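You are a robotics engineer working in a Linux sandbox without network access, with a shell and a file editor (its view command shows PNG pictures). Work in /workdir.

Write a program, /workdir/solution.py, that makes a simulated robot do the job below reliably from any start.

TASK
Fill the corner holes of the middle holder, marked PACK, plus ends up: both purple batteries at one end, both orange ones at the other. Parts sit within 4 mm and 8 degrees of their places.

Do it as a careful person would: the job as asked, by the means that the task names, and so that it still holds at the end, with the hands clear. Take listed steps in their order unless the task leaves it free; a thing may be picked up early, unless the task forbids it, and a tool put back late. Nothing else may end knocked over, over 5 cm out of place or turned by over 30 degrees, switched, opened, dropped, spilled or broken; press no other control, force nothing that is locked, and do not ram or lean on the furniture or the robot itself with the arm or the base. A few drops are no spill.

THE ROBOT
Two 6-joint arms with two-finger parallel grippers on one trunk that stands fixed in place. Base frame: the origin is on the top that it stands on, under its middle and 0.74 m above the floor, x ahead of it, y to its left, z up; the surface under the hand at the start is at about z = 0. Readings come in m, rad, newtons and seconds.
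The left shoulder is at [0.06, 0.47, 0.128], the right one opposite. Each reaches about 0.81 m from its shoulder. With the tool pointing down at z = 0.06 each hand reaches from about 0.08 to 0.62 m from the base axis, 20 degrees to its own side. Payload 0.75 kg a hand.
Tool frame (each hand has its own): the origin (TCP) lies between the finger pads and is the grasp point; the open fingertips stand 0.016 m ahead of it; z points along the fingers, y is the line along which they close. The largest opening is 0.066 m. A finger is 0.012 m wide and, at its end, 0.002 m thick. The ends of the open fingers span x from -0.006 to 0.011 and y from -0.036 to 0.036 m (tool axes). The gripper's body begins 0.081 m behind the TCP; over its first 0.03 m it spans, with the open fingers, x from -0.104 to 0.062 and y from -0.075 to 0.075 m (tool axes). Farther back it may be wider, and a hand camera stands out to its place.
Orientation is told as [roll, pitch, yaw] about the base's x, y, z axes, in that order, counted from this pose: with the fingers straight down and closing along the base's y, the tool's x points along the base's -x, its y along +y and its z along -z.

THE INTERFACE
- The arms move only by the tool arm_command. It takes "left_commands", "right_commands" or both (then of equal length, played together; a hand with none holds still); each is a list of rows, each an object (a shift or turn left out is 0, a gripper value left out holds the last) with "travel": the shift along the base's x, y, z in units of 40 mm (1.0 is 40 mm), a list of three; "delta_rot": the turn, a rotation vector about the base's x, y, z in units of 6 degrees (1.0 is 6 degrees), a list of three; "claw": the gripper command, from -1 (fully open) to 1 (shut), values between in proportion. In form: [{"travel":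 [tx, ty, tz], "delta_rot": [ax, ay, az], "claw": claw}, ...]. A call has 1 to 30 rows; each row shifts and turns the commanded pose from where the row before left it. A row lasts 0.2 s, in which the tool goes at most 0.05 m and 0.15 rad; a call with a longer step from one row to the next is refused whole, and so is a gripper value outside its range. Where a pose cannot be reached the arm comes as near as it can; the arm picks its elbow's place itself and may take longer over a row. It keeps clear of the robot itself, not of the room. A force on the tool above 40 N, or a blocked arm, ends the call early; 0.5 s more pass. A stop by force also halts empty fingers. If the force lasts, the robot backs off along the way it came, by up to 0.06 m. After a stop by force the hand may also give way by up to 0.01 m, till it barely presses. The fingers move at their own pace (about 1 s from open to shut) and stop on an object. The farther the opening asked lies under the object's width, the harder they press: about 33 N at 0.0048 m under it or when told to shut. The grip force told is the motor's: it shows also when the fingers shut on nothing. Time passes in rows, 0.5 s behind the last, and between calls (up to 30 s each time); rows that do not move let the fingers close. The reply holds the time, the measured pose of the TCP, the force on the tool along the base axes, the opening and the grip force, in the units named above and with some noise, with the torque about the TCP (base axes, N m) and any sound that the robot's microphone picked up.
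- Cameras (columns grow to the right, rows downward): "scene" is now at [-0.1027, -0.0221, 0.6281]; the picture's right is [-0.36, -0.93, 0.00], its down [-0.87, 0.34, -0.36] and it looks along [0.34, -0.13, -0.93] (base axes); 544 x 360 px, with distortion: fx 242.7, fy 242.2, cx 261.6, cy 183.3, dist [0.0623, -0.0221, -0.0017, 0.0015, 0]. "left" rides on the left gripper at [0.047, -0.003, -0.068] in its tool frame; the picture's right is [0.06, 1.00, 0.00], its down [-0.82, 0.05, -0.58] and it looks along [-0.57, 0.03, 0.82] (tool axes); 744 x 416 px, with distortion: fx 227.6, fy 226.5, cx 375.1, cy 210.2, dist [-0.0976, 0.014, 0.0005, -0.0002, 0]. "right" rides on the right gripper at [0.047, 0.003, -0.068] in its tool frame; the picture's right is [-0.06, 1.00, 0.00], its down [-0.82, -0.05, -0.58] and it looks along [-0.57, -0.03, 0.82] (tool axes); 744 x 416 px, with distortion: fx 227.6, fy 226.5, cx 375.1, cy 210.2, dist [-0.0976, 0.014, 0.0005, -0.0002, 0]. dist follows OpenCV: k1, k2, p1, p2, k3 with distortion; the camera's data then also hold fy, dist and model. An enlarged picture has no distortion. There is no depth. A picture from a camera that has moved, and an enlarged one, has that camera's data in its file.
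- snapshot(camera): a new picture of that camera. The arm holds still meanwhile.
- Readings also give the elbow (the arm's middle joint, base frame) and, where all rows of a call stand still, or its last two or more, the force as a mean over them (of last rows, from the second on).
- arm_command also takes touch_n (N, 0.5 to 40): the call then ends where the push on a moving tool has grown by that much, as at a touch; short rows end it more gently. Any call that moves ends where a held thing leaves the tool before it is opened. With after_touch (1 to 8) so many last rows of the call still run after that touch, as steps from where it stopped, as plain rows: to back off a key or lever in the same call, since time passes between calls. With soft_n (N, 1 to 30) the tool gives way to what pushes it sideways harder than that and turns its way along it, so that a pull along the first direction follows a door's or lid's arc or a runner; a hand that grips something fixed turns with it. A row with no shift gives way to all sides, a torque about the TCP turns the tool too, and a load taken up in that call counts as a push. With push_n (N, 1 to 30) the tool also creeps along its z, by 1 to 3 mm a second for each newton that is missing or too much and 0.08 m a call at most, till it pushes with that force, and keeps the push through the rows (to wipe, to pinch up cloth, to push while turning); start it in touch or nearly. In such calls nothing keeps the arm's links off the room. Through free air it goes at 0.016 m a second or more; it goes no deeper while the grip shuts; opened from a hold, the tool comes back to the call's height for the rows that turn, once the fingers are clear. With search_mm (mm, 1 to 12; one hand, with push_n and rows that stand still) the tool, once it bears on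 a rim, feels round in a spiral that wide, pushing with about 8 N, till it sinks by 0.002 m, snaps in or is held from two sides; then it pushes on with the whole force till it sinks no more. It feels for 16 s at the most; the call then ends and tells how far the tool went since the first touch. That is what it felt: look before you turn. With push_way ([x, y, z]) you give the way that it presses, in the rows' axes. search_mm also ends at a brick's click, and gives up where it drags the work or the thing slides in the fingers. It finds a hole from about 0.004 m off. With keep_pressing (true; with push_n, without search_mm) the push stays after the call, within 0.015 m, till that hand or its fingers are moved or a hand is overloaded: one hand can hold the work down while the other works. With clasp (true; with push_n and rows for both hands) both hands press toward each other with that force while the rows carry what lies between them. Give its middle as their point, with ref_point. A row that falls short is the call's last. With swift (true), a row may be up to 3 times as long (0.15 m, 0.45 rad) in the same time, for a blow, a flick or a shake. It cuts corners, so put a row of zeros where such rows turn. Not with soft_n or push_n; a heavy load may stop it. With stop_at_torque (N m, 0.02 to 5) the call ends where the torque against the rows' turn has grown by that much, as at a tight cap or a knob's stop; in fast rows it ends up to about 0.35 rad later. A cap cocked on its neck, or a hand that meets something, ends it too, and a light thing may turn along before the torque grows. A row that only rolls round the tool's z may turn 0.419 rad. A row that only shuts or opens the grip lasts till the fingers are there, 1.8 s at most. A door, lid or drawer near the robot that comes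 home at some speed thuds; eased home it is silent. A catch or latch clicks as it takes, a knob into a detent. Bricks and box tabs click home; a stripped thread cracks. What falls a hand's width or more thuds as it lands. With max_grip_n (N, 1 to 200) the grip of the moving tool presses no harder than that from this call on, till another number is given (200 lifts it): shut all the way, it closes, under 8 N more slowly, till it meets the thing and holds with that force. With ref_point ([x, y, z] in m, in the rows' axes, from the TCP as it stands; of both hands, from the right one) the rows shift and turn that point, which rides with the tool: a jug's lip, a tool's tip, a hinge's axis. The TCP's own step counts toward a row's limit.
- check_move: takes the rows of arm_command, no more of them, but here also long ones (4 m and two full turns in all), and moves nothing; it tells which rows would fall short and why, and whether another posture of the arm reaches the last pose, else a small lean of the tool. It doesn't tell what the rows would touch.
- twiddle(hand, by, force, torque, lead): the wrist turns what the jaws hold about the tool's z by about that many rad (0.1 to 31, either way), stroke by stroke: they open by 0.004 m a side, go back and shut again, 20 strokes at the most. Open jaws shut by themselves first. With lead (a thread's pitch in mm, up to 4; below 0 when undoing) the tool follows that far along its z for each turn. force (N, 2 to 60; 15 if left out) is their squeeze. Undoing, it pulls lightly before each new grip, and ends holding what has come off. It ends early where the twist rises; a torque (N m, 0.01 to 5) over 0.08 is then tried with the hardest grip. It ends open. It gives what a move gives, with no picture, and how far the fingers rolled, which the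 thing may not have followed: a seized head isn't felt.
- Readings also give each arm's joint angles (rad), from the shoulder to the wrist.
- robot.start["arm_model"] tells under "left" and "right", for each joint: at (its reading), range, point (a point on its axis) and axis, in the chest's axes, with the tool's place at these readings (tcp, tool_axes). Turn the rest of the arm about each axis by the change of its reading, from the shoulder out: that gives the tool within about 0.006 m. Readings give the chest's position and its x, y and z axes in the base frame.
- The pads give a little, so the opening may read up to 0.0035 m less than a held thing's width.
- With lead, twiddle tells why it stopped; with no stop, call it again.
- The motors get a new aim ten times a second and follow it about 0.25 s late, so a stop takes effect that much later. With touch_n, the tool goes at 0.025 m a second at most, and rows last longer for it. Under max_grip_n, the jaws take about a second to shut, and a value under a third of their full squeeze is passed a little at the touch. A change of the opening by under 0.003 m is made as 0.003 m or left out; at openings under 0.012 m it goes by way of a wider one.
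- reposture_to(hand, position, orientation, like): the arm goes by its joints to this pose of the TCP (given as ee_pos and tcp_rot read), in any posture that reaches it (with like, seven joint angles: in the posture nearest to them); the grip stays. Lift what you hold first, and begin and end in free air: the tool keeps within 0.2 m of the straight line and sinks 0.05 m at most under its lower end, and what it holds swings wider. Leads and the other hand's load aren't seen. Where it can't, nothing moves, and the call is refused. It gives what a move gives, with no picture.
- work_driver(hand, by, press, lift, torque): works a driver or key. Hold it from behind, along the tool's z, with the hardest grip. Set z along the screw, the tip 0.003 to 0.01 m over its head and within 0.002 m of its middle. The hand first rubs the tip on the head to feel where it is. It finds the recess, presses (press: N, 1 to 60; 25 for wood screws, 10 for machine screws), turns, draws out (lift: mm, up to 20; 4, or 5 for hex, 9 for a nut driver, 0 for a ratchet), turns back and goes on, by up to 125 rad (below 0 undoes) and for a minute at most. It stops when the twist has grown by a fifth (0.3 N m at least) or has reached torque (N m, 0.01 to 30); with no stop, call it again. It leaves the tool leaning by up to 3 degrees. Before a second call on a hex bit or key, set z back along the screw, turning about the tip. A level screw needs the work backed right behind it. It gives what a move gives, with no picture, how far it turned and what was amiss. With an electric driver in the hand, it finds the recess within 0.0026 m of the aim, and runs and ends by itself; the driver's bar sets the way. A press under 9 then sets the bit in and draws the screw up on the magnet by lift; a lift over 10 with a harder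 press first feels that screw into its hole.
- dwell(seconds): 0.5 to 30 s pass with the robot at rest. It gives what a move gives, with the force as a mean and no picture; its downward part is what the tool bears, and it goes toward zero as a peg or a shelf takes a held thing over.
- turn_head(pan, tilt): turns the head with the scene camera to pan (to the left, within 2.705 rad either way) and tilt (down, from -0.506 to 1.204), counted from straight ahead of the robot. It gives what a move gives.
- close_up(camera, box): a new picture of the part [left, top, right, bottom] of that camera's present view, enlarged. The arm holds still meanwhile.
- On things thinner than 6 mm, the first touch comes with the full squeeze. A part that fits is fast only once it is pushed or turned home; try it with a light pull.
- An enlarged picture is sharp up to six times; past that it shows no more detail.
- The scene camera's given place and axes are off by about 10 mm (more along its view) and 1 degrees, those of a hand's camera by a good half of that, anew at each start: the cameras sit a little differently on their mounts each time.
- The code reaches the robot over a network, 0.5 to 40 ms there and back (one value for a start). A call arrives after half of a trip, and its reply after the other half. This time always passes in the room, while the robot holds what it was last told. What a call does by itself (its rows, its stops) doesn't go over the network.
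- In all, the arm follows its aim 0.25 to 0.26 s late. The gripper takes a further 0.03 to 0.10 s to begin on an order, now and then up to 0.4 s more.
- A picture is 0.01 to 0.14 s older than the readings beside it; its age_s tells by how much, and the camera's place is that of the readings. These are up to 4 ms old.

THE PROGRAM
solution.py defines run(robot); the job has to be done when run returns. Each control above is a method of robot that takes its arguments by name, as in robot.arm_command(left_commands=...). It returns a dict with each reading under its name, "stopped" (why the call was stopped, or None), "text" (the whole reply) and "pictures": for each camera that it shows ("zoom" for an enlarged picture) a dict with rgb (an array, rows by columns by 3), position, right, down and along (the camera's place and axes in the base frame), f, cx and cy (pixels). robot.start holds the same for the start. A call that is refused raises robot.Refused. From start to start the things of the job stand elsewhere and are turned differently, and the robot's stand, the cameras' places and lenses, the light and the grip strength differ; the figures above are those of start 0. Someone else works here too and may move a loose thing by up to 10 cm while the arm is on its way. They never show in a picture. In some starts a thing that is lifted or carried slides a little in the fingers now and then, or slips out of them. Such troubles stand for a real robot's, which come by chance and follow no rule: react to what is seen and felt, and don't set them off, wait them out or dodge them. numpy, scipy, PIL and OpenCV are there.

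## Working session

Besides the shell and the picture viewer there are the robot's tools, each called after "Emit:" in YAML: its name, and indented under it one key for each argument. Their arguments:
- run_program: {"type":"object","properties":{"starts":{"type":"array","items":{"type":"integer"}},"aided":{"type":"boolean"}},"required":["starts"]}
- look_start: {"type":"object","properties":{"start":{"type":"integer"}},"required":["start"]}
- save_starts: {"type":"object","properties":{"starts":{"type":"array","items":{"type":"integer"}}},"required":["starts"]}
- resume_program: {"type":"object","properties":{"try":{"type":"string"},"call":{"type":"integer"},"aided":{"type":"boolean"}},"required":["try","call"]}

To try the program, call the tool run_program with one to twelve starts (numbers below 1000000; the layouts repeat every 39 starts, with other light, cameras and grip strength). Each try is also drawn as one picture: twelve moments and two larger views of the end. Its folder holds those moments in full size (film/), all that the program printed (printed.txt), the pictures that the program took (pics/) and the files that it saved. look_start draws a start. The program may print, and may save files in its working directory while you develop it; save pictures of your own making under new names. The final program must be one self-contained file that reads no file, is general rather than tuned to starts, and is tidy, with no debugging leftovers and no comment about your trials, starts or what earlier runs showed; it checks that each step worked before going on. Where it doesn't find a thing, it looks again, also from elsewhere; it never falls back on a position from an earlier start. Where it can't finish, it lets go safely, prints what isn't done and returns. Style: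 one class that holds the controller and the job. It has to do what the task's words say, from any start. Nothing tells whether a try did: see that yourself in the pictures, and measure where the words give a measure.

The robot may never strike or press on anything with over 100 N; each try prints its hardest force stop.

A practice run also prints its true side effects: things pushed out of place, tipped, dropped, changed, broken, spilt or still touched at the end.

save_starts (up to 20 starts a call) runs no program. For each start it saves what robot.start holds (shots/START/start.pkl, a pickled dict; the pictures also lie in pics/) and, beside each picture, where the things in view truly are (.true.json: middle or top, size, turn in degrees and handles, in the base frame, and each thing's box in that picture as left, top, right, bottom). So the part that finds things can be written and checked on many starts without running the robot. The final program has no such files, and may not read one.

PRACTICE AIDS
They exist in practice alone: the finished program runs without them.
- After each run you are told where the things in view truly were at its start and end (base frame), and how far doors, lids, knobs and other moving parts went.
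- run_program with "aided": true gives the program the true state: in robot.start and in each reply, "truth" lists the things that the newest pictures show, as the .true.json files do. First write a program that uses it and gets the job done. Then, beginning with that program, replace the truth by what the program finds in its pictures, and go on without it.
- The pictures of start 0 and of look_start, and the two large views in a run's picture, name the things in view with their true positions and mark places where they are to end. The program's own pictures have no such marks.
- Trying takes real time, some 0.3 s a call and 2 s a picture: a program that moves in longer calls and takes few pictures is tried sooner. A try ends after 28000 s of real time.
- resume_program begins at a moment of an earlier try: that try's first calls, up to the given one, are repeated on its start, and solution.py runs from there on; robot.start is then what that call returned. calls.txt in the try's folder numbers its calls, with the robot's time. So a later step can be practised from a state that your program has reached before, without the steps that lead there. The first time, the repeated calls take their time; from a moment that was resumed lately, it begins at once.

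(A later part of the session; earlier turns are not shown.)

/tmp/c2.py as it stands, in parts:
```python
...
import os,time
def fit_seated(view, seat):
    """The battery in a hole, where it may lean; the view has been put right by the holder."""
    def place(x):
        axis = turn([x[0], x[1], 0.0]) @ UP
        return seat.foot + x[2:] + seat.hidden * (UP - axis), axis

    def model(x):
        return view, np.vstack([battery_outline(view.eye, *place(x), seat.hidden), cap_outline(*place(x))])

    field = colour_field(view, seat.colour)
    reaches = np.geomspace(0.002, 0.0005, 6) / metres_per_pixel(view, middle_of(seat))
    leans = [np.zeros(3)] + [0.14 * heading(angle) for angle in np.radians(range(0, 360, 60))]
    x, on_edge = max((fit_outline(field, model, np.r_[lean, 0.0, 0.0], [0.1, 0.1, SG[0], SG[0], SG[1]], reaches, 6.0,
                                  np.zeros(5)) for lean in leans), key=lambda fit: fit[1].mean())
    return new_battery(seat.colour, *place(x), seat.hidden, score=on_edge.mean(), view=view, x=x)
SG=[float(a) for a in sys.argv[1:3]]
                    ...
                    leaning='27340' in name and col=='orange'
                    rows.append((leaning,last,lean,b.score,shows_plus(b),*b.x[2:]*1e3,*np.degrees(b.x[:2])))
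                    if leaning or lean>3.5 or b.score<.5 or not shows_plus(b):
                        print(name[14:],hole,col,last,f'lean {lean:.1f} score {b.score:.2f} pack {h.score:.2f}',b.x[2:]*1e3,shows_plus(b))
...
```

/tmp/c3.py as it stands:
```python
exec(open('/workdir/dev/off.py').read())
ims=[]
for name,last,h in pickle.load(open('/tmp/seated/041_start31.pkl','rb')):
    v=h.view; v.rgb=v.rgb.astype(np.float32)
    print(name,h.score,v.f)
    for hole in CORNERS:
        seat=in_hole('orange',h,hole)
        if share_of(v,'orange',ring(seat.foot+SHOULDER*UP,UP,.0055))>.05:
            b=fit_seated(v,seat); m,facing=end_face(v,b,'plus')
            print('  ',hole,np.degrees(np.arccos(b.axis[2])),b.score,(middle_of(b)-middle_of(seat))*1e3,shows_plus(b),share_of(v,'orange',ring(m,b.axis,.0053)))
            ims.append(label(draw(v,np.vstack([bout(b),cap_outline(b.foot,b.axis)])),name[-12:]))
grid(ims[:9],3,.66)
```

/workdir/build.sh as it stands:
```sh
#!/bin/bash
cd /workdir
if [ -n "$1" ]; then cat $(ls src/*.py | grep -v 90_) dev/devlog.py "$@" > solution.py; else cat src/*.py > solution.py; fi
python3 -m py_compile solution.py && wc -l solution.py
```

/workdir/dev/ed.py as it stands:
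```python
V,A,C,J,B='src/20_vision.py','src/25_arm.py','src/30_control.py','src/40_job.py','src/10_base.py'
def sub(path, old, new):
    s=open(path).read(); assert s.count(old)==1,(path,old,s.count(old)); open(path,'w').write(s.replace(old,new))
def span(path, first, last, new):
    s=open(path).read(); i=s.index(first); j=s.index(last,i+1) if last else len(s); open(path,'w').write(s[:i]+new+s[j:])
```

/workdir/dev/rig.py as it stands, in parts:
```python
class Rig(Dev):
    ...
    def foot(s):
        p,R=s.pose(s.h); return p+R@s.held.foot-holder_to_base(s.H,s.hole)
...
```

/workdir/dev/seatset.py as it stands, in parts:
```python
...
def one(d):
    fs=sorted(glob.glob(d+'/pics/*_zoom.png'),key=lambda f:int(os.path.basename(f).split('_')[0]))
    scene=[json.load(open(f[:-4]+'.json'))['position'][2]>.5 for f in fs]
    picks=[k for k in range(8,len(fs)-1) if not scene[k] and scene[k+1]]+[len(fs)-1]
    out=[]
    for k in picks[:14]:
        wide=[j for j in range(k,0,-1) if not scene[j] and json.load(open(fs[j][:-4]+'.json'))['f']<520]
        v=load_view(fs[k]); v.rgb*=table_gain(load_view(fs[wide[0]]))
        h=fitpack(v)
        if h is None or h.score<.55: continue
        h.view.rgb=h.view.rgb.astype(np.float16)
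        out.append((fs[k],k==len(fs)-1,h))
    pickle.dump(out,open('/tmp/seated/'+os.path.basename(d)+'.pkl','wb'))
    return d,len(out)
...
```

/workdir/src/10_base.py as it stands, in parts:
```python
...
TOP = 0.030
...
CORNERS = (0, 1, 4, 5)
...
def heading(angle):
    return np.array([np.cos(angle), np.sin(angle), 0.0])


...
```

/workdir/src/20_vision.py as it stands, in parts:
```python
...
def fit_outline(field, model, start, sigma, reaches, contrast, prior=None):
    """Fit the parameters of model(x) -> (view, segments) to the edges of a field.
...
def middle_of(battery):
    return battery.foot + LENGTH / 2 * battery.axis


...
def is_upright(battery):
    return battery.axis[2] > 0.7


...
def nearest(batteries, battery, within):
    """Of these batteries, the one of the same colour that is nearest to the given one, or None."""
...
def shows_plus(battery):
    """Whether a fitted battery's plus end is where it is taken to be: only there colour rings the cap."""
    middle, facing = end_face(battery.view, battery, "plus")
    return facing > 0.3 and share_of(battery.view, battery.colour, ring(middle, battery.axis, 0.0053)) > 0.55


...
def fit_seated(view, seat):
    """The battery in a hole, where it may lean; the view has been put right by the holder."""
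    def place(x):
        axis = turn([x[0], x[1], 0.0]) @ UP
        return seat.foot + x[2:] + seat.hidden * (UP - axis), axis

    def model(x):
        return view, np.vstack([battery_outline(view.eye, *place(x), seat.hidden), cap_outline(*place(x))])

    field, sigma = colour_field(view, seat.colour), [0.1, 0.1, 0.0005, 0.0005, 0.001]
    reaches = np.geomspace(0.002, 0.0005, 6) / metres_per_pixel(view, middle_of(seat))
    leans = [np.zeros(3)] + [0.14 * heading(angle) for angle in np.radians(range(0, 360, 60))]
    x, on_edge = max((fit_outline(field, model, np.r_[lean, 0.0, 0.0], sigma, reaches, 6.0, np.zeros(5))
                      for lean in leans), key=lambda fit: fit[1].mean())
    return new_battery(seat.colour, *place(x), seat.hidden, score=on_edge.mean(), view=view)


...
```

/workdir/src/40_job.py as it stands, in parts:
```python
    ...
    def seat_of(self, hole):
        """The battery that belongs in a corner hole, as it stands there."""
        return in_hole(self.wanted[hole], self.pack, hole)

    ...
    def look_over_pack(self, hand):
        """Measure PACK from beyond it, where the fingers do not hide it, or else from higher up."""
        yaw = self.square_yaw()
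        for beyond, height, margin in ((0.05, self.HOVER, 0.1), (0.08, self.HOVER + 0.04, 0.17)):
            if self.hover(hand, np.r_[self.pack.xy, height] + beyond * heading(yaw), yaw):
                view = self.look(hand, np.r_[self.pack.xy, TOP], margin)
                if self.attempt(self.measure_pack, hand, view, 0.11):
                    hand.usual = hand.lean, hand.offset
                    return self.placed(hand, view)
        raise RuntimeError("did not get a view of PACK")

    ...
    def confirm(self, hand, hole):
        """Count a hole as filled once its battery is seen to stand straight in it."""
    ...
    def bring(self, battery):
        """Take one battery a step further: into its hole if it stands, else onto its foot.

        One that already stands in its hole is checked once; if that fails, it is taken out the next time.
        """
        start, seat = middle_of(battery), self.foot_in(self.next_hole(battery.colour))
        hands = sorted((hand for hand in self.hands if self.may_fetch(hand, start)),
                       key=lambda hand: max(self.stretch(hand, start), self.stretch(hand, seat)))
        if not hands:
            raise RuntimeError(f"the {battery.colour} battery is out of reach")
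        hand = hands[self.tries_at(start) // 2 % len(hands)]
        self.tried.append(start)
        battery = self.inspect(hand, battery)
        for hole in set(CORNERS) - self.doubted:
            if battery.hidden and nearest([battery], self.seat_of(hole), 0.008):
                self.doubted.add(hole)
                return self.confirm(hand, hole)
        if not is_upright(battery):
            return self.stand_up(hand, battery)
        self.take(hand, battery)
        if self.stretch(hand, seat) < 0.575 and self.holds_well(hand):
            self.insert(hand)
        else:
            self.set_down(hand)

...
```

View /tmp/m.png

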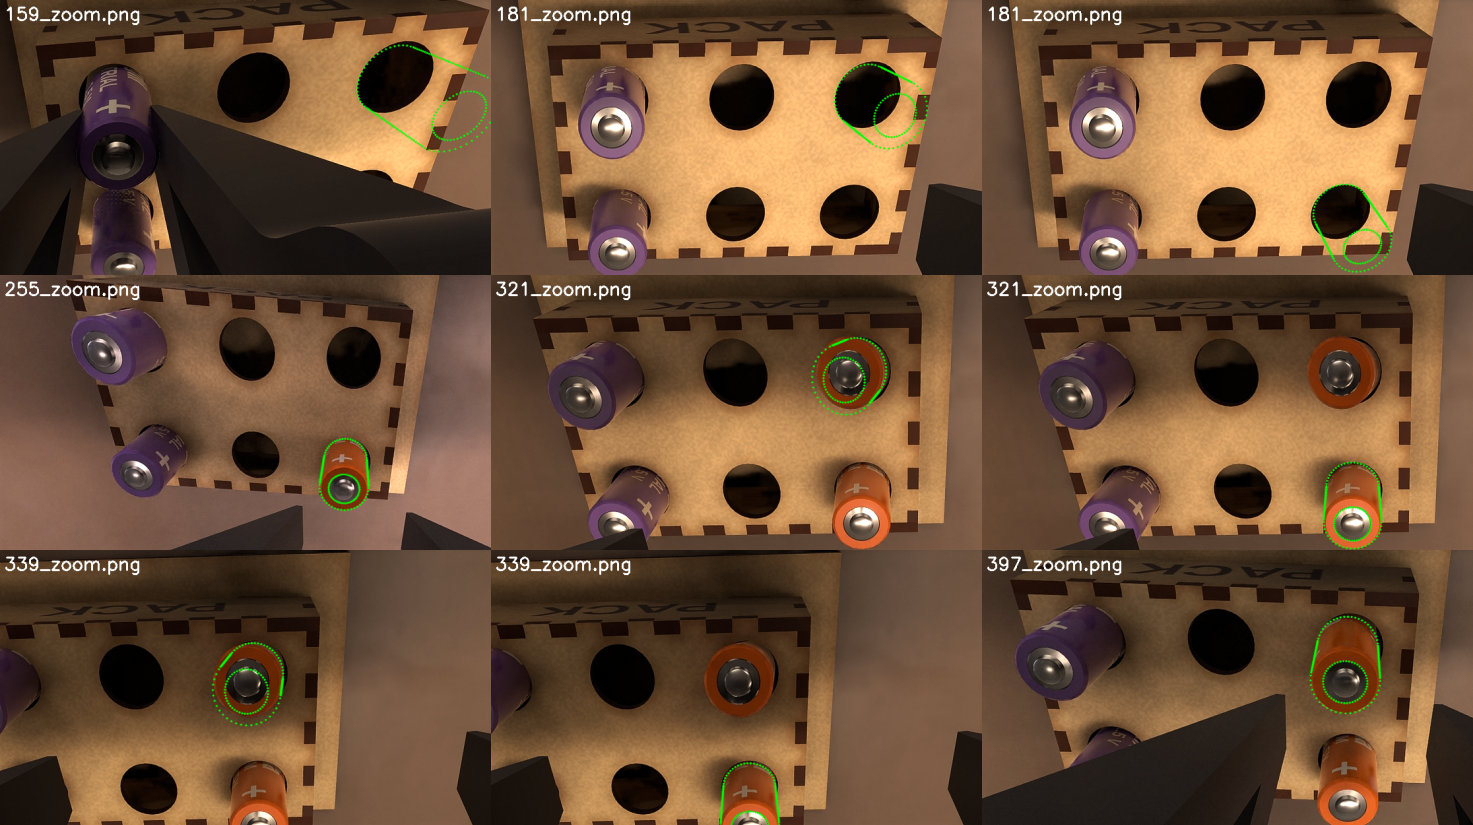

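```bash
cd /workdir && cat > /tmp/e.py <<'EOF'
exec(open('dev/ed.py').read())
import glob
def where(text):
    fs=[f for f in glob.glob('src/*.py') if text in open(f).read()]; assert len(fs)==1,(text,fs); return fs[0]
def rep(old,new): sub(where(old),old,new)
rep('''    leans = [np.zeros(3)] + [0.14 * heading(angle) for angle in np.radians(range(0, 360, 60))]
    x, on_edge = max((fit_outline(field, model, np.r_[lean, 0.0, 0.0], sigma, reaches, 6.0, np.zeros(5))
                      for lean in leans), key=lambda fit: fit[1].mean())
''','''    fits = [fit_outline(field, model, np.r_[lean, np.zeros(3)], sigma, reaches, 6.0, np.zeros(5))
            for lean in product(np.linspace(-0.2, 0.2, 5), repeat=2)]
    x, on_edge = max(fits, key=lambda fit: fit[1].mean())
''')
rep('''((0.05, self.HOVER, 0.1), (0.08, self.HOVER + 0.04, 0.17))''','''((0.035, self.HOVER, 0.1), (0.05, self.HOVER + 0.04, 0.17))''')
EOF
python3 /tmp/e.py && python3 /tmp/c3.py | grep -A2 "321\|339" && cp /tmp/seated_old/* /tmp/seated/ && python3 - <<'EOF'
s=open('/tmp/c2.py').read()
i=s.index('def fit_seated'); j=s.index('SG=[')
s=s[:i]+s[j:]
s=s.replace("*b.x[2:]*1e3,*np.degrees(b.x[:2])","*(middle_of(b)-middle_of(seat))*1e3").replace("b.x[2:]*1e3,","").replace("if leaning or lean>3.5 or b.score<.5 or not shows_plus(b):","if not last and b.score>.3 and (leaning or lean>3.2 or b.score<.5):")
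open('/tmp/c2b.py','w').write(s)
EOF
python3 /tmp/c2b.py
```

```text
/workdir/runs/041_start31/pics/321_zoom.png 0.9315589353612167 1004.2
   0 11.84684196762473 0.9375 [ 0.3  -0.71  0.12] True 1.0
   1 1.8276585373307208 0.89375 [-0.5  -0.38 -0.45] True 1.0
/workdir/runs/041_start31/pics/339_zoom.png 0.7262357414448669 830.3
   0 13.040509671468067 0.925 [ 0.61 -0.65  0.68] True 1.0
   1 1.8566994596869553 0.53125 [-0.24 -0.23 -1.09] True 0.708757
035_start23760/pics/176_zoom.png 4 purple False lean 1.1 score 0.44 pack 0.99 True
036_start23960/pics/179_zoom.png 5 purple False lean 4.1 score 0.89 pack 0.99 True
036_start24280/pics/244_zoom.png 5 purple False lean 2.7 score 0.43 pack 0.71 False
037_start24400/pics/231_zoom.png 5 purple False lean 2.0 score 0.37 pack 0.70 False
037_start24600/pics/200_zoom.png 5 purple False lean 3.3 score 0.68 pack 0.97 True
038_start24840/pics/242_zoom.png 5 purple False lean 1.8 score 0.44 pack 0.72 False
038_start27340/pics/166_zoom.png 1 orange False lean 14.6 score 0.43 pack 0.97 True
038_start27340/pics/184_zoom.png 1 orange False lean 8.1 score 0.81 pack 0.98 True
038_start27340/pics/199_zoom.png 1 orange False lean 8.1 score 0.86 pack 0.98 True
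038_start27340/pics/215_zoom.png 1 orange False lean 7.6 score 0.91 pack 0.98 True
038_start27340/pics/244_zoom.png 1 orange False lean 6.4 score 0.94 pack 1.00 True
038_start27340/pics/269_zoom.png 1 orange False lean 7.8 score 0.84 pack 0.98 True
038_start27340/pics/291_zoom.png 1 orange False lean 8.3 score 0.87 pack 0.99 True
038_start27620/pics/243_zoom.png 5 purple False lean 2.0 score 0.39 pack 0.70 False
041_start31/pics/159_zoom.png 4 purple False lean 9.3 score 0.46 pack 0.59 True
545 0.4987769555608067
0 380 lean pct [0.94 2.2  4.38 9.32] score [0.07 0.39 0.62 0.84] mean [-0.12  0.08 -0.35] sd [0.26 0.42 0.31]
1 158 lean pct [1.54 3.05 4.75 5.25] score [0.63 0.63 0.72 0.87] mean [ 0.02 -0.01 -0.44] sd [0.39 0.36 0.31]
```

```bash
cd /workdir && sed -i "s/^FORCE_UNWIND=False; SEED=2; DROPS=2; STAGES=.*/FORCE_UNWIND=False; SEED=5; DROPS=3; STAGES=['twist','twist','twist','seat','line','over','way']/" dev/drop.py && ./build.sh dev/drop.py
```

```text
1817 solution.py
```

Emit:
run_program:
  starts: [1,9,16,20,23,28,33,38]
  aided: true

```text
start 1: the program ran to its end; ended at 304 s after 315 calls; force stops 0; side effects: none; picture: runs/042_start1/film.png
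truly, at the start (base frame, m): purple battery middle [0.111, 0.032, 0.056], turned -70.0 degrees; purple battery middle [0.167, -0.052, 0.025], turned 3.0 degrees; orange battery middle [-0.003, 0.125, 0.025], turned 59.0 degrees; orange battery middle [0.243, 0.128, 0.025], turned 77.0 degrees; pack holder middle [0.11, 0.05, 0.015], turned -90.0 degrees; lithium rack middle [0.11, 0.31, 0.015], turned -90.0 degrees; small stock bin middle [0.5, 0.33, 0.035], turned -93.0 degrees; alkaline rack middle [0.11, -0.21, 0.015], turned -90.0 degrees; small stock bin middle [0.5, 0.47, 0.035], turned -88.0 degrees
truly, at the end (base frame, m): purple battery middle [0.124, 0.023, 0.028], turned -70.0 degrees; purple battery middle [0.094, 0.023, 0.028], turned -172.0 degrees; orange battery middle [0.096, 0.084, 0.028], turned 78.0 degrees; orange battery middle [0.126, 0.084, 0.028], turned 79.0 degrees; small stock bin middle [0.5, 0.47, 0.035], turned -88.0 degrees; small stock bin middle [0.5, 0.33, 0.035], turned -93.0 degrees; lithium rack middle [0.11, 0.31, 0.015], turned -90.0 degrees; alkaline rack middle [0.11, -0.21, 0.015], turned -90.0 degrees
{1: 'over', 3: 'twist', 0: 'twist'}
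Done: all four corner holes of PACK hold their batteries, plus ends up.
[twist]![over]!++D[twist]! {'the purple battery slipped out of the fingers': 3} Fmax 12

start 9: the program ran to its end; ended at 550 s after 534 calls; force stops 0; side effects: none; picture: runs/042_start9/film.png
truly, at the start (base frame, m): purple battery middle [0.111, 0.032, 0.056], turned -70.0 degrees; purple battery middle [0.189, -0.18, 0.025], turned 122.0 degrees; orange battery middle [0.104, 0.213, 0.025], turned -50.0 degrees; orange battery middle [0.008, 0.234, 0.025], turned -7.0 degrees; lithium rack middle [0.11, 0.31, 0.015], turned -90.0 degrees; small stock bin middle [0.5, 0.47, 0.035], turned -88.0 degrees; small stock bin middle [0.5, 0.33, 0.035], turned -93.0 degrees; alkaline rack middle [0.11, -0.21, 0.015], turned -90.0 degrees
truly, at the end (base frame, m): purple battery middle [0.132, 0.009, 0.028], turned -81.0 degrees; purple battery middle [0.115, 0.003, 0.048], turned 112.0 degrees; orange battery middle [0.126, 0.069, 0.028], turned -46.0 degrees; orange battery middle [0.096, 0.066, 0.028], turned -4.0 degrees; small stock bin middle [0.5, 0.47, 0.035], turned -88.0 degrees; small stock bin middle [0.5, 0.33, 0.035], turned -93.0 degrees; lithium rack middle [0.11, 0.31, 0.015], turned -90.0 degrees; alkaline rack middle [0.11, -0.21, 0.015], turned -90.0 degrees
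{1: 'line', 0: 'seat', 3: 'way'}
Not done: PACK still lacks 1 purple.
+[seat][line]!!!!++!!!!!!!!!!!!! {'the purple battery slipped out of the fingers': 1, 'cannot make out how the purple battery rests': 2, 'lost sight of the purple battery': 13, 'the fingers did not shut squarely on the purple battery': 1} Fmax 19

start 16: the program ran to its end; ended at 494 s after 474 calls; force stops 0; side effects: none; picture: runs/042_start16/film.png
truly, at the start (base frame, m): purple battery middle [0.111, -0.018, 0.056], turned -70.0 degrees; purple battery middle [0.03, -0.231, 0.025], turned -93.0 degrees; orange battery middle [0.213, 0.216, 0.025], turned -130.0 degrees; orange battery middle [0.033, 0.218, 0.025], turned 6.0 degrees; pack holder middle [0.11, 0.0, 0.015], turned -90.0 degrees; alkaline rack middle [0.11, -0.26, 0.015], turned -90.0 degrees; lithium rack middle [0.11, 0.26, 0.015], turned -90.0 degrees; small stock bin middle [0.5, 0.28, 0.035], turned -93.0 degrees; small stock bin middle [0.5, 0.42, 0.035], turned -88.0 degrees
truly, at the end (base frame, m): purple battery middle [0.125, -0.035, 0.028], turned -41.0 degrees; purple battery middle [0.096, -0.038, 0.028], turned -96.0 degrees; orange battery middle [0.089, 0.021, 0.028], turned 100.0 degrees; orange battery middle [0.119, 0.024, 0.028], turned 12.0 degrees; small stock bin middle [0.5, 0.42, 0.035], turned -88.0 degrees; small stock bin middle [0.5, 0.28, 0.035], turned -93.0 degrees; lithium rack middle [0.11, 0.26, 0.015], turned -90.0 degrees; alkaline rack middle [0.11, -0.26, 0.015], turned -90.0 degrees
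{0: 'twist', 1: 'twist', 2: 'line'}
Done: all four corner holes of PACK hold their batteries, plus ends up.
[twist]!R[twist]!R[line]!+!!!!!DD+ {'the purple battery slipped out of the fingers': 2, 'the orange battery slipped out of the fingers': 1, 'there is no room for the fingers round the orange battery': 5} Fmax 11

start 20: the program ran to its end; ended at 1922 s after 1425 calls; force stops 0; side effects: pack cell2 on the floor; picture: runs/042_start20/film.png
truly, at the start (base frame, m): purple battery middle [0.111, -0.068, 0.056], turned -70.0 degrees; purple battery middle [0.222, -0.15, 0.025], turned 20.0 degrees; orange battery middle [0.037, 0.26, 0.025], turned 140.0 degrees; orange battery middle [0.13, 0.098, 0.025], turned -95.0 degrees; small stock bin middle [0.5, 0.23, 0.035], turned -93.0 degrees; small stock bin middle [0.5, 0.37, 0.035], turned -88.0 degrees; pack holder middle [0.11, -0.05, 0.015], turned -90.0 degrees; lithium rack middle [0.11, 0.21, 0.015], turned -90.0 degrees; alkaline rack middle [0.11, -0.31, 0.015], turned -90.0 degrees
truly, at the end (base frame, m): purple battery middle [0.128, -0.072, 0.028], turned -65.0 degrees; orange battery middle [0.128, -0.012, 0.028], turned 137.0 degrees; orange battery middle [0.098, -0.012, 0.029], turned -99.0 degrees; small stock bin middle [0.5, 0.37, 0.035], turned -88.0 degrees; alkaline rack middle [0.11, -0.31, 0.015], turned -90.0 degrees; small stock bin middle [0.5, 0.23, 0.035], turned -93.0 degrees; lithium rack middle [0.11, 0.21, 0.015], turned -90.0 degrees
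{3: 'line', 2: 'twist', 1: 'line'}
Not done: PACK still lacks 1 purple and 1 orange.
+[line]!L+L[twist]!L!L!L!L!L!L+L!L!L!L!L+L!L!L!L!L! {'the purple battery slipped out of the fingers': 1, 'the orange battery slipped out of the fingers': 1, "the right camera's view does not agree with the arm's readings": 4, 'the orange battery does not sit well in its hole': 1, "the left camera's view does not agree with the arm's readings": 9} Fmax 13

start 23: the program ran to its end; ended at 376 s after 406 calls; force stops 0; side effects: none; picture: runs/042_start23/film.png
truly, at the start (base frame, m): purple battery middle [0.111, -0.068, 0.056], turned -70.0 degrees; purple battery middle [0.114, -0.198, 0.025], turned -95.0 degrees; orange battery middle [0.034, 0.252, 0.025], turned -3.0 degrees; orange battery middle [0.306, 0.032, 0.025], turned 70.0 degrees; small stock bin middle [0.5, 0.23, 0.035], turned -93.0 degrees; pack holder middle [0.11, -0.05, 0.015], turned -90.0 degrees; lithium rack middle [0.11, 0.21, 0.015], turned -90.0 degrees; alkaline rack middle [0.11, -0.31, 0.015], turned -90.0 degrees; small stock bin middle [0.5, 0.37, 0.035], turned -88.0 degrees
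truly, at the end (base frame, m): purple battery middle [0.121, -0.088, 0.028], turned -70.0 degrees; purple battery middle [0.091, -0.088, 0.028], turned 82.0 degrees; orange battery middle [0.119, -0.028, 0.028], turned -8.0 degrees; orange battery middle [0.089, -0.028, 0.028], turned 67.0 degrees; small stock bin middle [0.5, 0.37, 0.035], turned -88.0 degrees; alkaline rack middle [0.11, -0.31, 0.015], turned -90.0 degrees; small stock bin middle [0.5, 0.23, 0.035], turned -93.0 degrees; lithium rack middle [0.11, 0.21, 0.015], turned -90.0 degrees
{3: 'twist', 1: 'line', 2: 'seat'}
Done: all four corner holes of PACK hold their batteries, plus ends up.
+[line]!+DD+[seat]R[twist]!R {'the purple battery slipped out of the fingers': 2} Fmax 21

start 28: the program ran to its end; ended at 297 s after 321 calls; force stops 0; side effects: none; picture: runs/042_start28/film.png
truly, at the start (base frame, m): purple battery middle [0.111, 0.032, 0.056], turned -70.0 degrees; purple battery middle [0.065, -0.112, 0.025], turned -146.0 degrees; orange battery middle [0.069, 0.201, 0.025], turned 138.0 degrees; orange battery middle [0.152, 0.146, 0.025], turned -64.0 degrees; small stock bin middle [0.5, 0.47, 0.035], turned -88.0 degrees; small stock bin middle [0.5, 0.33, 0.035], turned -93.0 degrees; lithium rack middle [0.11, 0.31, 0.015], turned -90.0 degrees; alkaline rack middle [0.11, -0.21, 0.015], turned -90.0 degrees
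truly, at the end (base frame, m): purple battery middle [0.118, 0.033, 0.028], turned -69.0 degrees; purple battery middle [0.088, 0.032, 0.028], turned 23.0 degrees; orange battery middle [0.087, 0.091, 0.028], turned 136.0 degrees; orange battery middle [0.117, 0.092, 0.028], turned -72.0 degrees; small stock bin middle [0.5, 0.47, 0.035], turned -88.0 degrees; small stock bin middle [0.5, 0.33, 0.035], turned -93.0 degrees; lithium rack middle [0.11, 0.31, 0.015], turned -90.0 degrees; alkaline rack middle [0.11, -0.21, 0.015], turned -90.0 degrees
{1: 'line', 2: 'twist', 3: 'seat'}
Done: all four corner holes of PACK hold their batteries, plus ends up.
+[line]!D+[twist]!R+[seat] {'the purple battery slipped out of the fingers': 1, 'the orange battery slipped out of the fingers': 1} Fmax 11

start 33: the program ran to its end; ended at 264 s after 272 calls; force stops 0; side effects: none; picture: runs/042_start33/film.png
truly, at the start (base frame, m): purple battery middle [0.111, 0.032, 0.056], turned -70.0 degrees; purple battery middle [0.04, -0.153, 0.025], turned -177.0 degrees; orange battery middle [0.242, 0.133, 0.025], turned 30.0 degrees; orange battery middle [0.173, 0.004, 0.025], turned -94.0 degrees; small stock bin middle [0.5, 0.33, 0.035], turned -93.0 degrees; lithium rack middle [0.11, 0.31, 0.015], turned -90.0 degrees; small stock bin middle [0.5, 0.47, 0.035], turned -88.0 degrees; alkaline rack middle [0.11, -0.21, 0.015], turned -90.0 degrees; pack holder middle [0.11, 0.05, 0.015], turned -90.0 degrees
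truly, at the end (base frame, m): purple battery middle [0.12, 0.022, 0.028], turned -65.0 degrees; purple battery middle [0.09, 0.022, 0.028], turned -173.0 degrees; orange battery middle [0.121, 0.082, 0.028], turned 42.0 degrees; orange battery middle [0.091, 0.082, 0.028], turned -82.0 degrees; small stock bin middle [0.5, 0.47, 0.035], turned -88.0 degrees; small stock bin middle [0.5, 0.33, 0.035], turned -93.0 degrees; lithium rack middle [0.11, 0.31, 0.015], turned -90.0 degrees; alkaline rack middle [0.11, -0.21, 0.015], turned -90.0 degrees
{3: 'twist', 1: 'twist', 2: 'twist'}
Done: all four corner holes of PACK hold their batteries, plus ends up.
+[twist]!R[twist]![twist]! {'the purple battery slipped out of the fingers': 1, 'the orange battery slipped out of the fingers': 2} Fmax 12

start 38: the program ran to its end; ended at 391 s after 409 calls; force stops 0; side effects: none; picture: runs/042_start38/film.png
truly, at the start (base frame, m): purple battery middle [0.111, 0.032, 0.056], turned -70.0 degrees; purple battery middle [0.119, -0.294, 0.025], turned -93.0 degrees; orange battery middle [0.08, 0.186, 0.025], turned 45.0 degrees; orange battery middle [0.15, 0.227, 0.025], turned 78.0 degrees; pack holder middle [0.11, 0.05, 0.015], turned -90.0 degrees; alkaline rack middle [0.11, -0.21, 0.015], turned -90.0 degrees; lithium rack middle [0.11, 0.31, 0.015], turned -90.0 degrees; small stock bin middle [0.5, 0.33, 0.035], turned -93.0 degrees; small stock bin middle [0.5, 0.47, 0.035], turned -88.0 degrees
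truly, at the end (base frame, m): purple battery middle [0.128, 0.024, 0.028], turned -69.0 degrees; purple battery middle [0.098, 0.022, 0.028], turned -135.0 degrees; orange battery middle [0.096, 0.082, 0.028], turned 14.0 degrees; orange battery middle [0.125, 0.084, 0.028], turned 76.0 degrees; small stock bin middle [0.5, 0.47, 0.035], turned -88.0 degrees; small stock bin middle [0.5, 0.33, 0.035], turned -93.0 degrees; lithium rack middle [0.11, 0.31, 0.015], turned -90.0 degrees; alkaline rack middle [0.11, -0.21, 0.015], turned -90.0 degrees
{1: 'twist', 3: 'line', 2: 'twist'}
Done: all four corner holes of PACK hold their batteries, plus ends up.
+[twist]!R[twist]!R[line]!!DD+ {'the purple battery slipped out of the fingers': 1, 'the orange battery slipped out of the fingers': 2, 'lost sight of the orange battery': 1} Fmax 12
```

```bash
cd /workdir && sed -n '/DROP twist/,$p' runs/042_start20/log.txt | grep -v "^    [lts]\|LOOK\|TRUE" | sed -E "s/\[\(\[.*90\)\]//; s/\['attempt', 'one_round', //" | cut -c1-200 | head -60; grep TRUE runs/042_start20/log.txt | tail -1
```

```text
DROP twist
SETBACK the orange battery slipped out of the fingers #51 'bring', 'insert', 'thread', 'thread', 'nudge', 'nudge', 'send', 'send']
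== t 410 survey #52  ['oSh [ 89.6 -16.   28.2] 0.74'] 281 {0, 4}
inspect right oSh [ 89.6 -16.   28.2] 0.74
  found #53 oS [100.4 -11.1  25.2] 0.68 lean [ 1.4  2.6 -0. ] dz 0.3 []
  grip (0, 0, 0.0, 0.032, 2)
  sight #54 oS [97.4 -5.7 25.2] 0.56 in tool [-0.2 -4.7 67.1] lean [9.4 7.  0.1] dz -1.6
SETBACK the right camera's view does not agree with the arm's readings #55 'bring', 'take', 'grasp', 'sight', 'sight', 'adopt', 'adopt']
== t 508 survey #56  ['oSh [62.1 13.9 28.2] 0.83'] 281 {0, 4}
inspect left oSh [62.1 13.9 28.2] 0.83
  found #57 oSh [ 96.3 -10.4  28.2] 0.71 lean [ 0.1 -1.9 -0. ] dz -4.8 []
  seated 5 #58 None pack 0.92 true [('o', 18)]
SETBACK the orange battery does not sit well in its hole #59 'bring', 'confirm']
== t 597 survey #60  ['oL [45.  21.2  7.1] 0.66'] 281 {0, 4}
inspect left oL [45.  21.2  7.1] 0.66
  found #61 oSh [ 94.5 -10.7  28.2] 0.63 lean [ 0.1 -1.9 -0. ] dz -4.8 ['oL [45.  21.2  7.1] 0.66']
  grip (0, 0, 0.0, 0.032, 5)
  sight #62 oSh [91.3 -6.8 28.2] 0.57 in tool [-1.9  1.3 70.9] lean [ 1.1  4.4 -0. ] dz -0.3
SETBACK the left camera's view does not agree with the arm's readings #63 'bring', 'take', 'grasp', 'sight', 'sight', 'adopt', 'adopt']
== t 694 survey #64  ['oSh [71.5  1.1 28.2] 0.56'] 281 {0, 4}
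inspect left oSh [71.5  1.1 28.2] 0.56
  found #65 oS [95.2 -6.8 25.2] 0.81 lean [ 0.7 -1.8 -0. ] dz -4.5 []
  grip (0, 0, 0.0, 0.032, 2)
  sight #66 oS [96.5 -3.9 25.2] 0.56 in tool [-4.6  0.6 74.9] lean [ 4.1 -0.3 -0.1] dz -0.3
  sight #67 oS [95.  -4.5 25.2] 0.58 in tool [ 1.1 -5.8 43.3] lean [ 9.8  2.6 -0.2] dz -4.0
SETBACK the left camera's view does not agree with the arm's readings #68 'bring', 'take', 'grasp', 'sight', 'sight', 'adopt', 'adopt']
== t 795 survey #69  ['oSh [101.7  40.9  28.2] 0.66', 'oSh [68.4 53.2 28.2] 0.49'] 281 {0, 4}
inspect left oSh [101.7  40.9  28.2] 0.66
  found #70 oSh [ 96.7 -11.4  28.3] 0.68 lean [ 0.1 -1.9 -0. ] dz -4.8 ['oSh [68.4 53.2 28.2] 0.49']
  grip (0, 0, 0.0, 0.032, 5)
  sight #71 oSh [91.  -6.9 28.3] 0.54 in tool [-0.7  2.  71.9] lean [ 1.   4.7 -0. ] dz -0.7
SETBACK the left camera's view does not agree with the arm's readings #72 'bring', 'take', 'grasp', 'sight', 'sight', 'adopt', 'adopt']
== t 892 survey #73  ['oSh [69.3  0.9 28.2] 0.46'] 281 {0, 4}
inspect left oSh [69.3  0.9 28.2] 0.46
  found #74 oSh [98.5 -9.  28.2] 0.88 lean [ 0.1 -1.9 -0. ] dz -4.8 []
  grip (0, 0, 0.0, 0.032, 5)
  sight #75 oSh [129.3 -14.4  28.2] 0.70 in tool [-28.6  -3.6  72.8] lean [ 0.2 -2.8 -0. ] dz -3.4
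  sight #76 oSh [128.3 -15.3  28.2] 0.96 in tool [ 0.8 -2.7 48.6] lean [ 0.1 -2.8 -0. ] dz -4.4
  sight #77 oSh [128.1 -15.6  28.2] 0.89 in tool [ 0.   0.6 23.7] lean [-0.  -3.1 -0. ] dz -4.1
  held #78 True [-0.2  0.  48.8] [-0.  -0.1] 0.83 0.0129
  pack #79 [112.7 -42.5] 90.7 0.88 lean [ 0.3 -2.2 -0. ] dz -4.5 {0: 'p', 1: None, 4: None, 5: 'o'} {0} SH {0: [1.0, 0.0], 1: [0.0, 0.0], 4: [0.0, 0.0], 5: [0.0, 0.81]}
  thread True
  seated 4 #87 lean 1.9 to -1 score 0.84 pack 0.80 true [('o', 0)]
== t 1012 survey #88  ['oSh [65.1 15.6 28.2] 0.88'] 281 {0, 4}
inspect left oSh [65.1 15.6 28.2] 0.88
  found #89 oSh [97.5 -7.7 28.2] 0.74 lean [ 0.3 -2.2 -0. ] dz -4.5 []
  grip (0, 0, 0.0, 0.032, 5)
  sight #90 oSh [94.6 -3.9 28.2] 0.56 in tool [-1.7  3.  73.1] lean [ 1.2  2.3 -0.1] dz 0.8
SETBACK the left camera's view does not agree with the arm's readings #91 'bring', 'take', 'grasp', 'sight', 'sight', 'adopt', 'adopt']
== t 1109 survey #92  ['oSh [79.6 -0.5 28.2] 0.62'] 281 {0, 4}
inspect right oSh [79.6 -0.5 28.2] 0.62
  found #93 oSh [102.9  -9.5  28.3] 0.62 lean [ 1.3  1.9 -0. ] dz -0.6 []
  grip (0, 0, 0.0, 0.032, 5)
  sight #94 oSh [97.6 -3.9 28.3] 0.53 in tool [-1.1 -3.4 68.8] lean [8.2 7.6 0. ] dz 1.5
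SETBACK the right camera's view does not agree with the arm's readings #95 'bring', 'take', 'grasp', 'sight', 'sight', 'adopt', 'adopt']
== t 1206 survey #96  ['oSh [78.1  2.4 28.2] 0.56'] 281 {0, 4}
inspect left oSh [78.1  2.4 28.2] 0.56
  found #97 oSh [98.7 -5.5 28.2] 0.79 lean [ 0.3 -2.2 -0. ] dz -4.5 []
  grip (0, 0, 0.0, 0.032, 5)
  sight #98 oSh [88.9 -5.3 28.2] 0.66 in tool [-1.1  3.9 72.5] lean [-0.1  7.8 -0. ] dz -2.4
   TRUE [('pur', [128.0, -72.0, 28.0], -65.0, 0), ('pur', [492.0, -1979.0, -733.0], 140.0, 90), ('ora', [128.0, -12.0, 28.0], 137.0, 0), ('ora', [98.0, -12.0, 29.0], -99.0, 15)]
```

```bash
cd /workdir && sed -n '/DROP line/,$p' runs/042_start9/log.txt | grep -v "^    [lts]\|LOOK" | sed -E "s/\[\(\[.*[0-9]\)\] \[/[/; s/\['attempt', 'one_round', //" | cut -c1-230 | head -42
```

```text
DROP line
SETBACK the purple battery slipped out of the fingers #21 'bring', 'insert', 'thread', 'thread', 'line_up', 'line_up', 'steer', 'steer', 'move', 'follow', 'send', 'send']
== t 90 survey #22 ['pS [104.8  29.3  55.3] 0.59', 'oS [111.  220.4  25.2] 0.98', 'oS [ 15.9 241.2  25.2] 0.96'] 120 {0}
   TRUE [('pur', [125.0, 23.0, 28.0], -86.0, 2), ('pur', [107.0, 20.0, 49.0], 101.0, 43), ('ora', [104.0, 213.0, 25.0], -50.0, 0), ('ora', [8.0, 234.0, 25.0], -7.0, 0)]
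inspect left pS [104.8  29.3  55.3] 0.59
SETBACK cannot make out how the purple battery rests #23 'bring', 'inspect', 'inspect']
== t 104 survey #24 ['pS [104.7  29.3  55.3] 0.59', 'oS [110.9 220.6  25.2] 0.94', 'oS [ 15.7 241.1  25.2] 0.96'] 120 {0}
   TRUE [('pur', [125.0, 23.0, 28.0], -86.0, 2), ('pur', [107.0, 20.0, 49.0], 101.0, 43), ('ora', [104.0, 213.0, 25.0], -50.0, 0), ('ora', [8.0, 234.0, 25.0], -7.0, 0)]
inspect right pS [104.7  29.3  55.3] 0.59
  found #25 pL [114.7  23.5   7.1] 0.42 lean [0.8 1.  0. ] dz -9.2 ['oS [110.9 220.6  25.2] 0.94', 'oS [ 15.7 241.1  25.2] 0.96']
  grip None
  grip None
  grip (90, 28, 0.0, 0.066, 1)
SETBACK lost sight of the purple battery #26 'bring', 'stand_up', 'sight', 'sight']
== t 125 survey #27 ['pS [104.8  29.3  55.3] 0.60', 'oS [110.9 220.6  25.2] 0.94', 'oS [ 15.8 241.1  25.2] 0.97'] 120 {0}
   TRUE [('pur', [125.0, 23.0, 28.0], -86.0, 2), ('pur', [107.0, 20.0, 49.0], 101.0, 43), ('ora', [104.0, 213.0, 25.0], -50.0, 0), ('ora', [8.0, 234.0, 25.0], -7.0, 0)]
inspect right pS [104.8  29.3  55.3] 0.60
SETBACK cannot make out how the purple battery rests #28 'bring', 'inspect', 'inspect']
== t 138 survey #29 ['pS [104.9  28.4  55.3] 0.61', 'oS [111.  219.5  25.2] 0.98', 'oS [ 15.8 241.   25.2] 0.98'] 120 {0}
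   TRUE [('pur', [125.0, 23.0, 28.0], -86.0, 2), ('pur', [107.0, 20.0, 49.0], 101.0, 43), ('ora', [104.0, 213.0, 25.0], -50.0, 0), ('ora', [8.0, 234.0, 25.0], -7.0, 0)]
inspect left oS [111.  219.5  25.2] 0.98
  found #30 oS [111.4 212.2  25.3] 0.98 lean [-0.7  0.3 -0. ] dz 2.0 ['pS [104.9  28.4  55.3] 0.61', 'oS [ 15.8 241.   25.2] 0.98']
  grip (0, 0, 0.0, 0.032, 32)
  sight #31 oS [110.  212.8  25.3] 0.82 in tool [ 1.5  1.4 71.3] lean [-0.4  0.7 -0. ] dz 2.3
  sight #32 oS [109.5 212.6  25.3] 0.91 in tool [ 0.7 -0.4 47.8] lean [-0.5  0.8 -0. ] dz 0.2
  sight #33 oS [109.1 212.8  25.3] 0.85 in tool [-0.3 -0.6 22.9] lean [-0.5  0.7 -0. ] dz 0.0
  held #34 True [-0.1 -0.1 47.3] [-0.4  0.1] 0.81 0.0128
  pack #35 [114.   52.1] 89.7 0.87 lean [0.2 1.2 0. ] dz -0.5 {0: 'p', 1: 'p', 4: None, 5: None} {0} SH {0: [0.86, 0.0], 1: [0.63, 0.0], 4: [0.0, 0.0], 5: [0.0, 0.0]}
  thread True
  seated 4 #44 lean 1.3 to 15 score 0.82 pack 0.78 true [('o', 0)]
== t 180 survey #45 ['pS [103.4  28.5  55.3] 0.62', 'oS [ 15.9 241.2  25.2] 0.97'] 120 {0, 4}
   TRUE [('pur', [125.0, 23.0, 28.0], -85.0, 1), ('pur', [107.0, 19.0, 49.0], 103.0, 41), ('ora', [121.0, 82.0, 28.0], -49.0, 0), ('ora', [8.0, 234.0, 25.0], -7.0, 0)]
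inspect left oS [ 15.9 241.2  25.2] 0.97
  found #46 oS [ 14.4 232.8  25.3] 0.91 lean [0.3 0.7 0. ] dz -0.5 ['pS [103.4  28.5  55.3] 0.62']
  grip (0, 0, 0.0, 0.032, 67)
  sight #47 oS [ 14.  232.5  25.3] 0.91 in tool [-1.2  2.1 72.1] lean [0.2 0.7 0. ] dz 1.7
  sight #48 oS [ 13.9 232.9  25.3] 0.93 in tool [ 1.8  0.5 49.6] lean [-0.   0.8  0. ] dz -0.0
  sight #49 oS [ 13.6 233.1  25.3] 0.82 in tool [-1.4 -0.7 24.2] lean [0.  0.5 0. ] dz 0.2
  held #50 True [-1.3  0.5 47.3] [-0.2 -0.8] 0.83 0.0129
  pack #51 [112.1  52.8] 91.1 0.87 lean [0.1 1.3 0. ] dz -0.5 {0: 'p', 1: 'p', 4: 'o', 5: None} {0, 4} SH {0: [0.92, 0.0], 1: [0.66, 0.0], 4: [0.0, 1.0], 5: [0.0, 0.0]}
  thread True
  seated 5 #58 lean 1.4 to -2 score 0.91 pack 0.74 true [('o', 0)]
```

```bash
cd /workdir && cat > /tmp/e.py <<'EOF'
exec(open('dev/ed.py').read())
import glob
def where(text):
    fs=[f for f in glob.glob('src/*.py') if text in open(f).read()]; assert len(fs)==1,(text,fs); return fs[0]
def rep(old,new): sub(where(old),old,new)
rep('''product(np.linspace(-0.2, 0.2, 5), repeat=2)]''','''product(np.linspace(-0.3, 0.3, 7), repeat=2) if np.hypot(*lean) < 0.37]''')
rep('''[0.1, 0.1, 0.0005, 0.0005, 0.001]''','''[0.15, 0.15, 0.0005, 0.0005, 0.001]''')
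rep('''        One that already stands in its hole is checked once; if that fails, it is taken out the next time.
''','''        One that is in its hole but has not passed the check is by turns checked anew and taken out.
''')
rep('''        for hole in set(CORNERS) - self.doubted:
            if battery.hidden and nearest([battery], self.seat_of(hole), 0.008):
                self.doubted.add(hole)
                return self.confirm(hand, hole)
''','''        for hole in CORNERS:
            if is_upright(battery) and battery.foot[2] < TOP / 2 and nearest([battery], self.seat_of(hole), 0.012):
                self.doubted ^= {hole}
                if hole in self.doubted:
                    return self.confirm(hand, hole)
''')
EOF
python3 /tmp/e.py; python3 - <<'EOF'
import re
s=open('/workdir/dev/seatset.py').read()
s=s.replace("picks=[k for k in range(8,len(fs)-1) if not scene[k] and scene[k+1]]+[len(fs)-1]","picks=[k for k in range(8,len(fs)-1) if not scene[k] and scene[k+1]]+[len(fs)-1]").replace("picks[:14]","picks[:40]")
open('/workdir/dev/seatset.py','w').write(s)
EOF
python3 dev/seatset.py '042_start20' && sed -i 's/041_start31/042_start20/; s/>.05:/>.05 and hole==0:/' /tmp/c3.py && python3 /tmp/c3.py
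```

```text
[15]
/workdir/runs/042_start20/pics/077_zoom.png 0.9945054945054945 606.6
/workdir/runs/042_start20/pics/111_zoom.png 0.9889807162534435 319.3
   0 7.139890502499114 0.3 [-0.04 -0.25 -0.2 ] False 0.07752614
/workdir/runs/042_start20/pics/221_zoom.png 0.9902912621359223 599.0
/workdir/runs/042_start20/pics/313_zoom.png 0.6934306569343066 655.9
   0 16.220531502324217 0.41875 [ 0.43 -0.73 -0.08] True 0.80363953
/workdir/runs/042_start20/pics/453_zoom.png 0.9306569343065694 983.6
   0 17.41132445238773 0.775 [ 0.22  0.09 -0.19] True 1.0
/workdir/runs/042_start20/pics/523_zoom.png 0.6222222222222222 1070.3
   0 18.48843690418674 0.94375 [-0.18  0.03  0.93] True 1.0
/workdir/runs/042_start20/pics/596_zoom.png 0.6848484848484848 1096.4
   0 18.101119084861903 0.94375 [-0.04 -0.01  0.62] True 1.0
/workdir/runs/042_start20/pics/766_zoom.png 0.9553903345724907 594.6
   0 16.5690737968889 0.825 [-0.25 -0.16  0.3 ] True 1.0
/workdir/runs/042_start20/pics/905_zoom.png 0.7453416149068323 1065.5
   0 16.38338477026232 0.84375 [0.05 0.03 0.6 ] True 1.0
/workdir/runs/042_start20/pics/974_zoom.png 0.5793650793650794 1082.3
   0 16.60186189488084 0.925 [-0.2  -0.03  0.76] True 1.0
/workdir/runs/042_start20/pics/1147_zoom.png 0.9628252788104089 570.5
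   0 15.380152938631403 0.85625 [-0.34 -0.25  0.41] True 1.0
/workdir/runs/042_start20/pics/1284_zoom.png 0.626984126984127 1097.2
   0 15.14463417474286 0.89375 [-0.16 -0.01  0.7 ] True 1.0
/workdir/runs/042_start20/pics/1353_zoom.png 0.7073170731707317 1057.3
   0 15.018437713097724 0.8875 [-0.09 -0.02  0.57] True 1.0
/workdir/runs/042_start20/pics/1419_zoom.png 0.7584905660377359 790.6
   0 15.212392889926175 0.86875 [-0.2  -0.11  0.41] True 1.0
/workdir/runs/042_start20/pics/1488_zoom.png 0.5815602836879432 1107.3
   0 16.07214548156697 0.94375 [-0.43 -0.21  0.83] True 1.0
```

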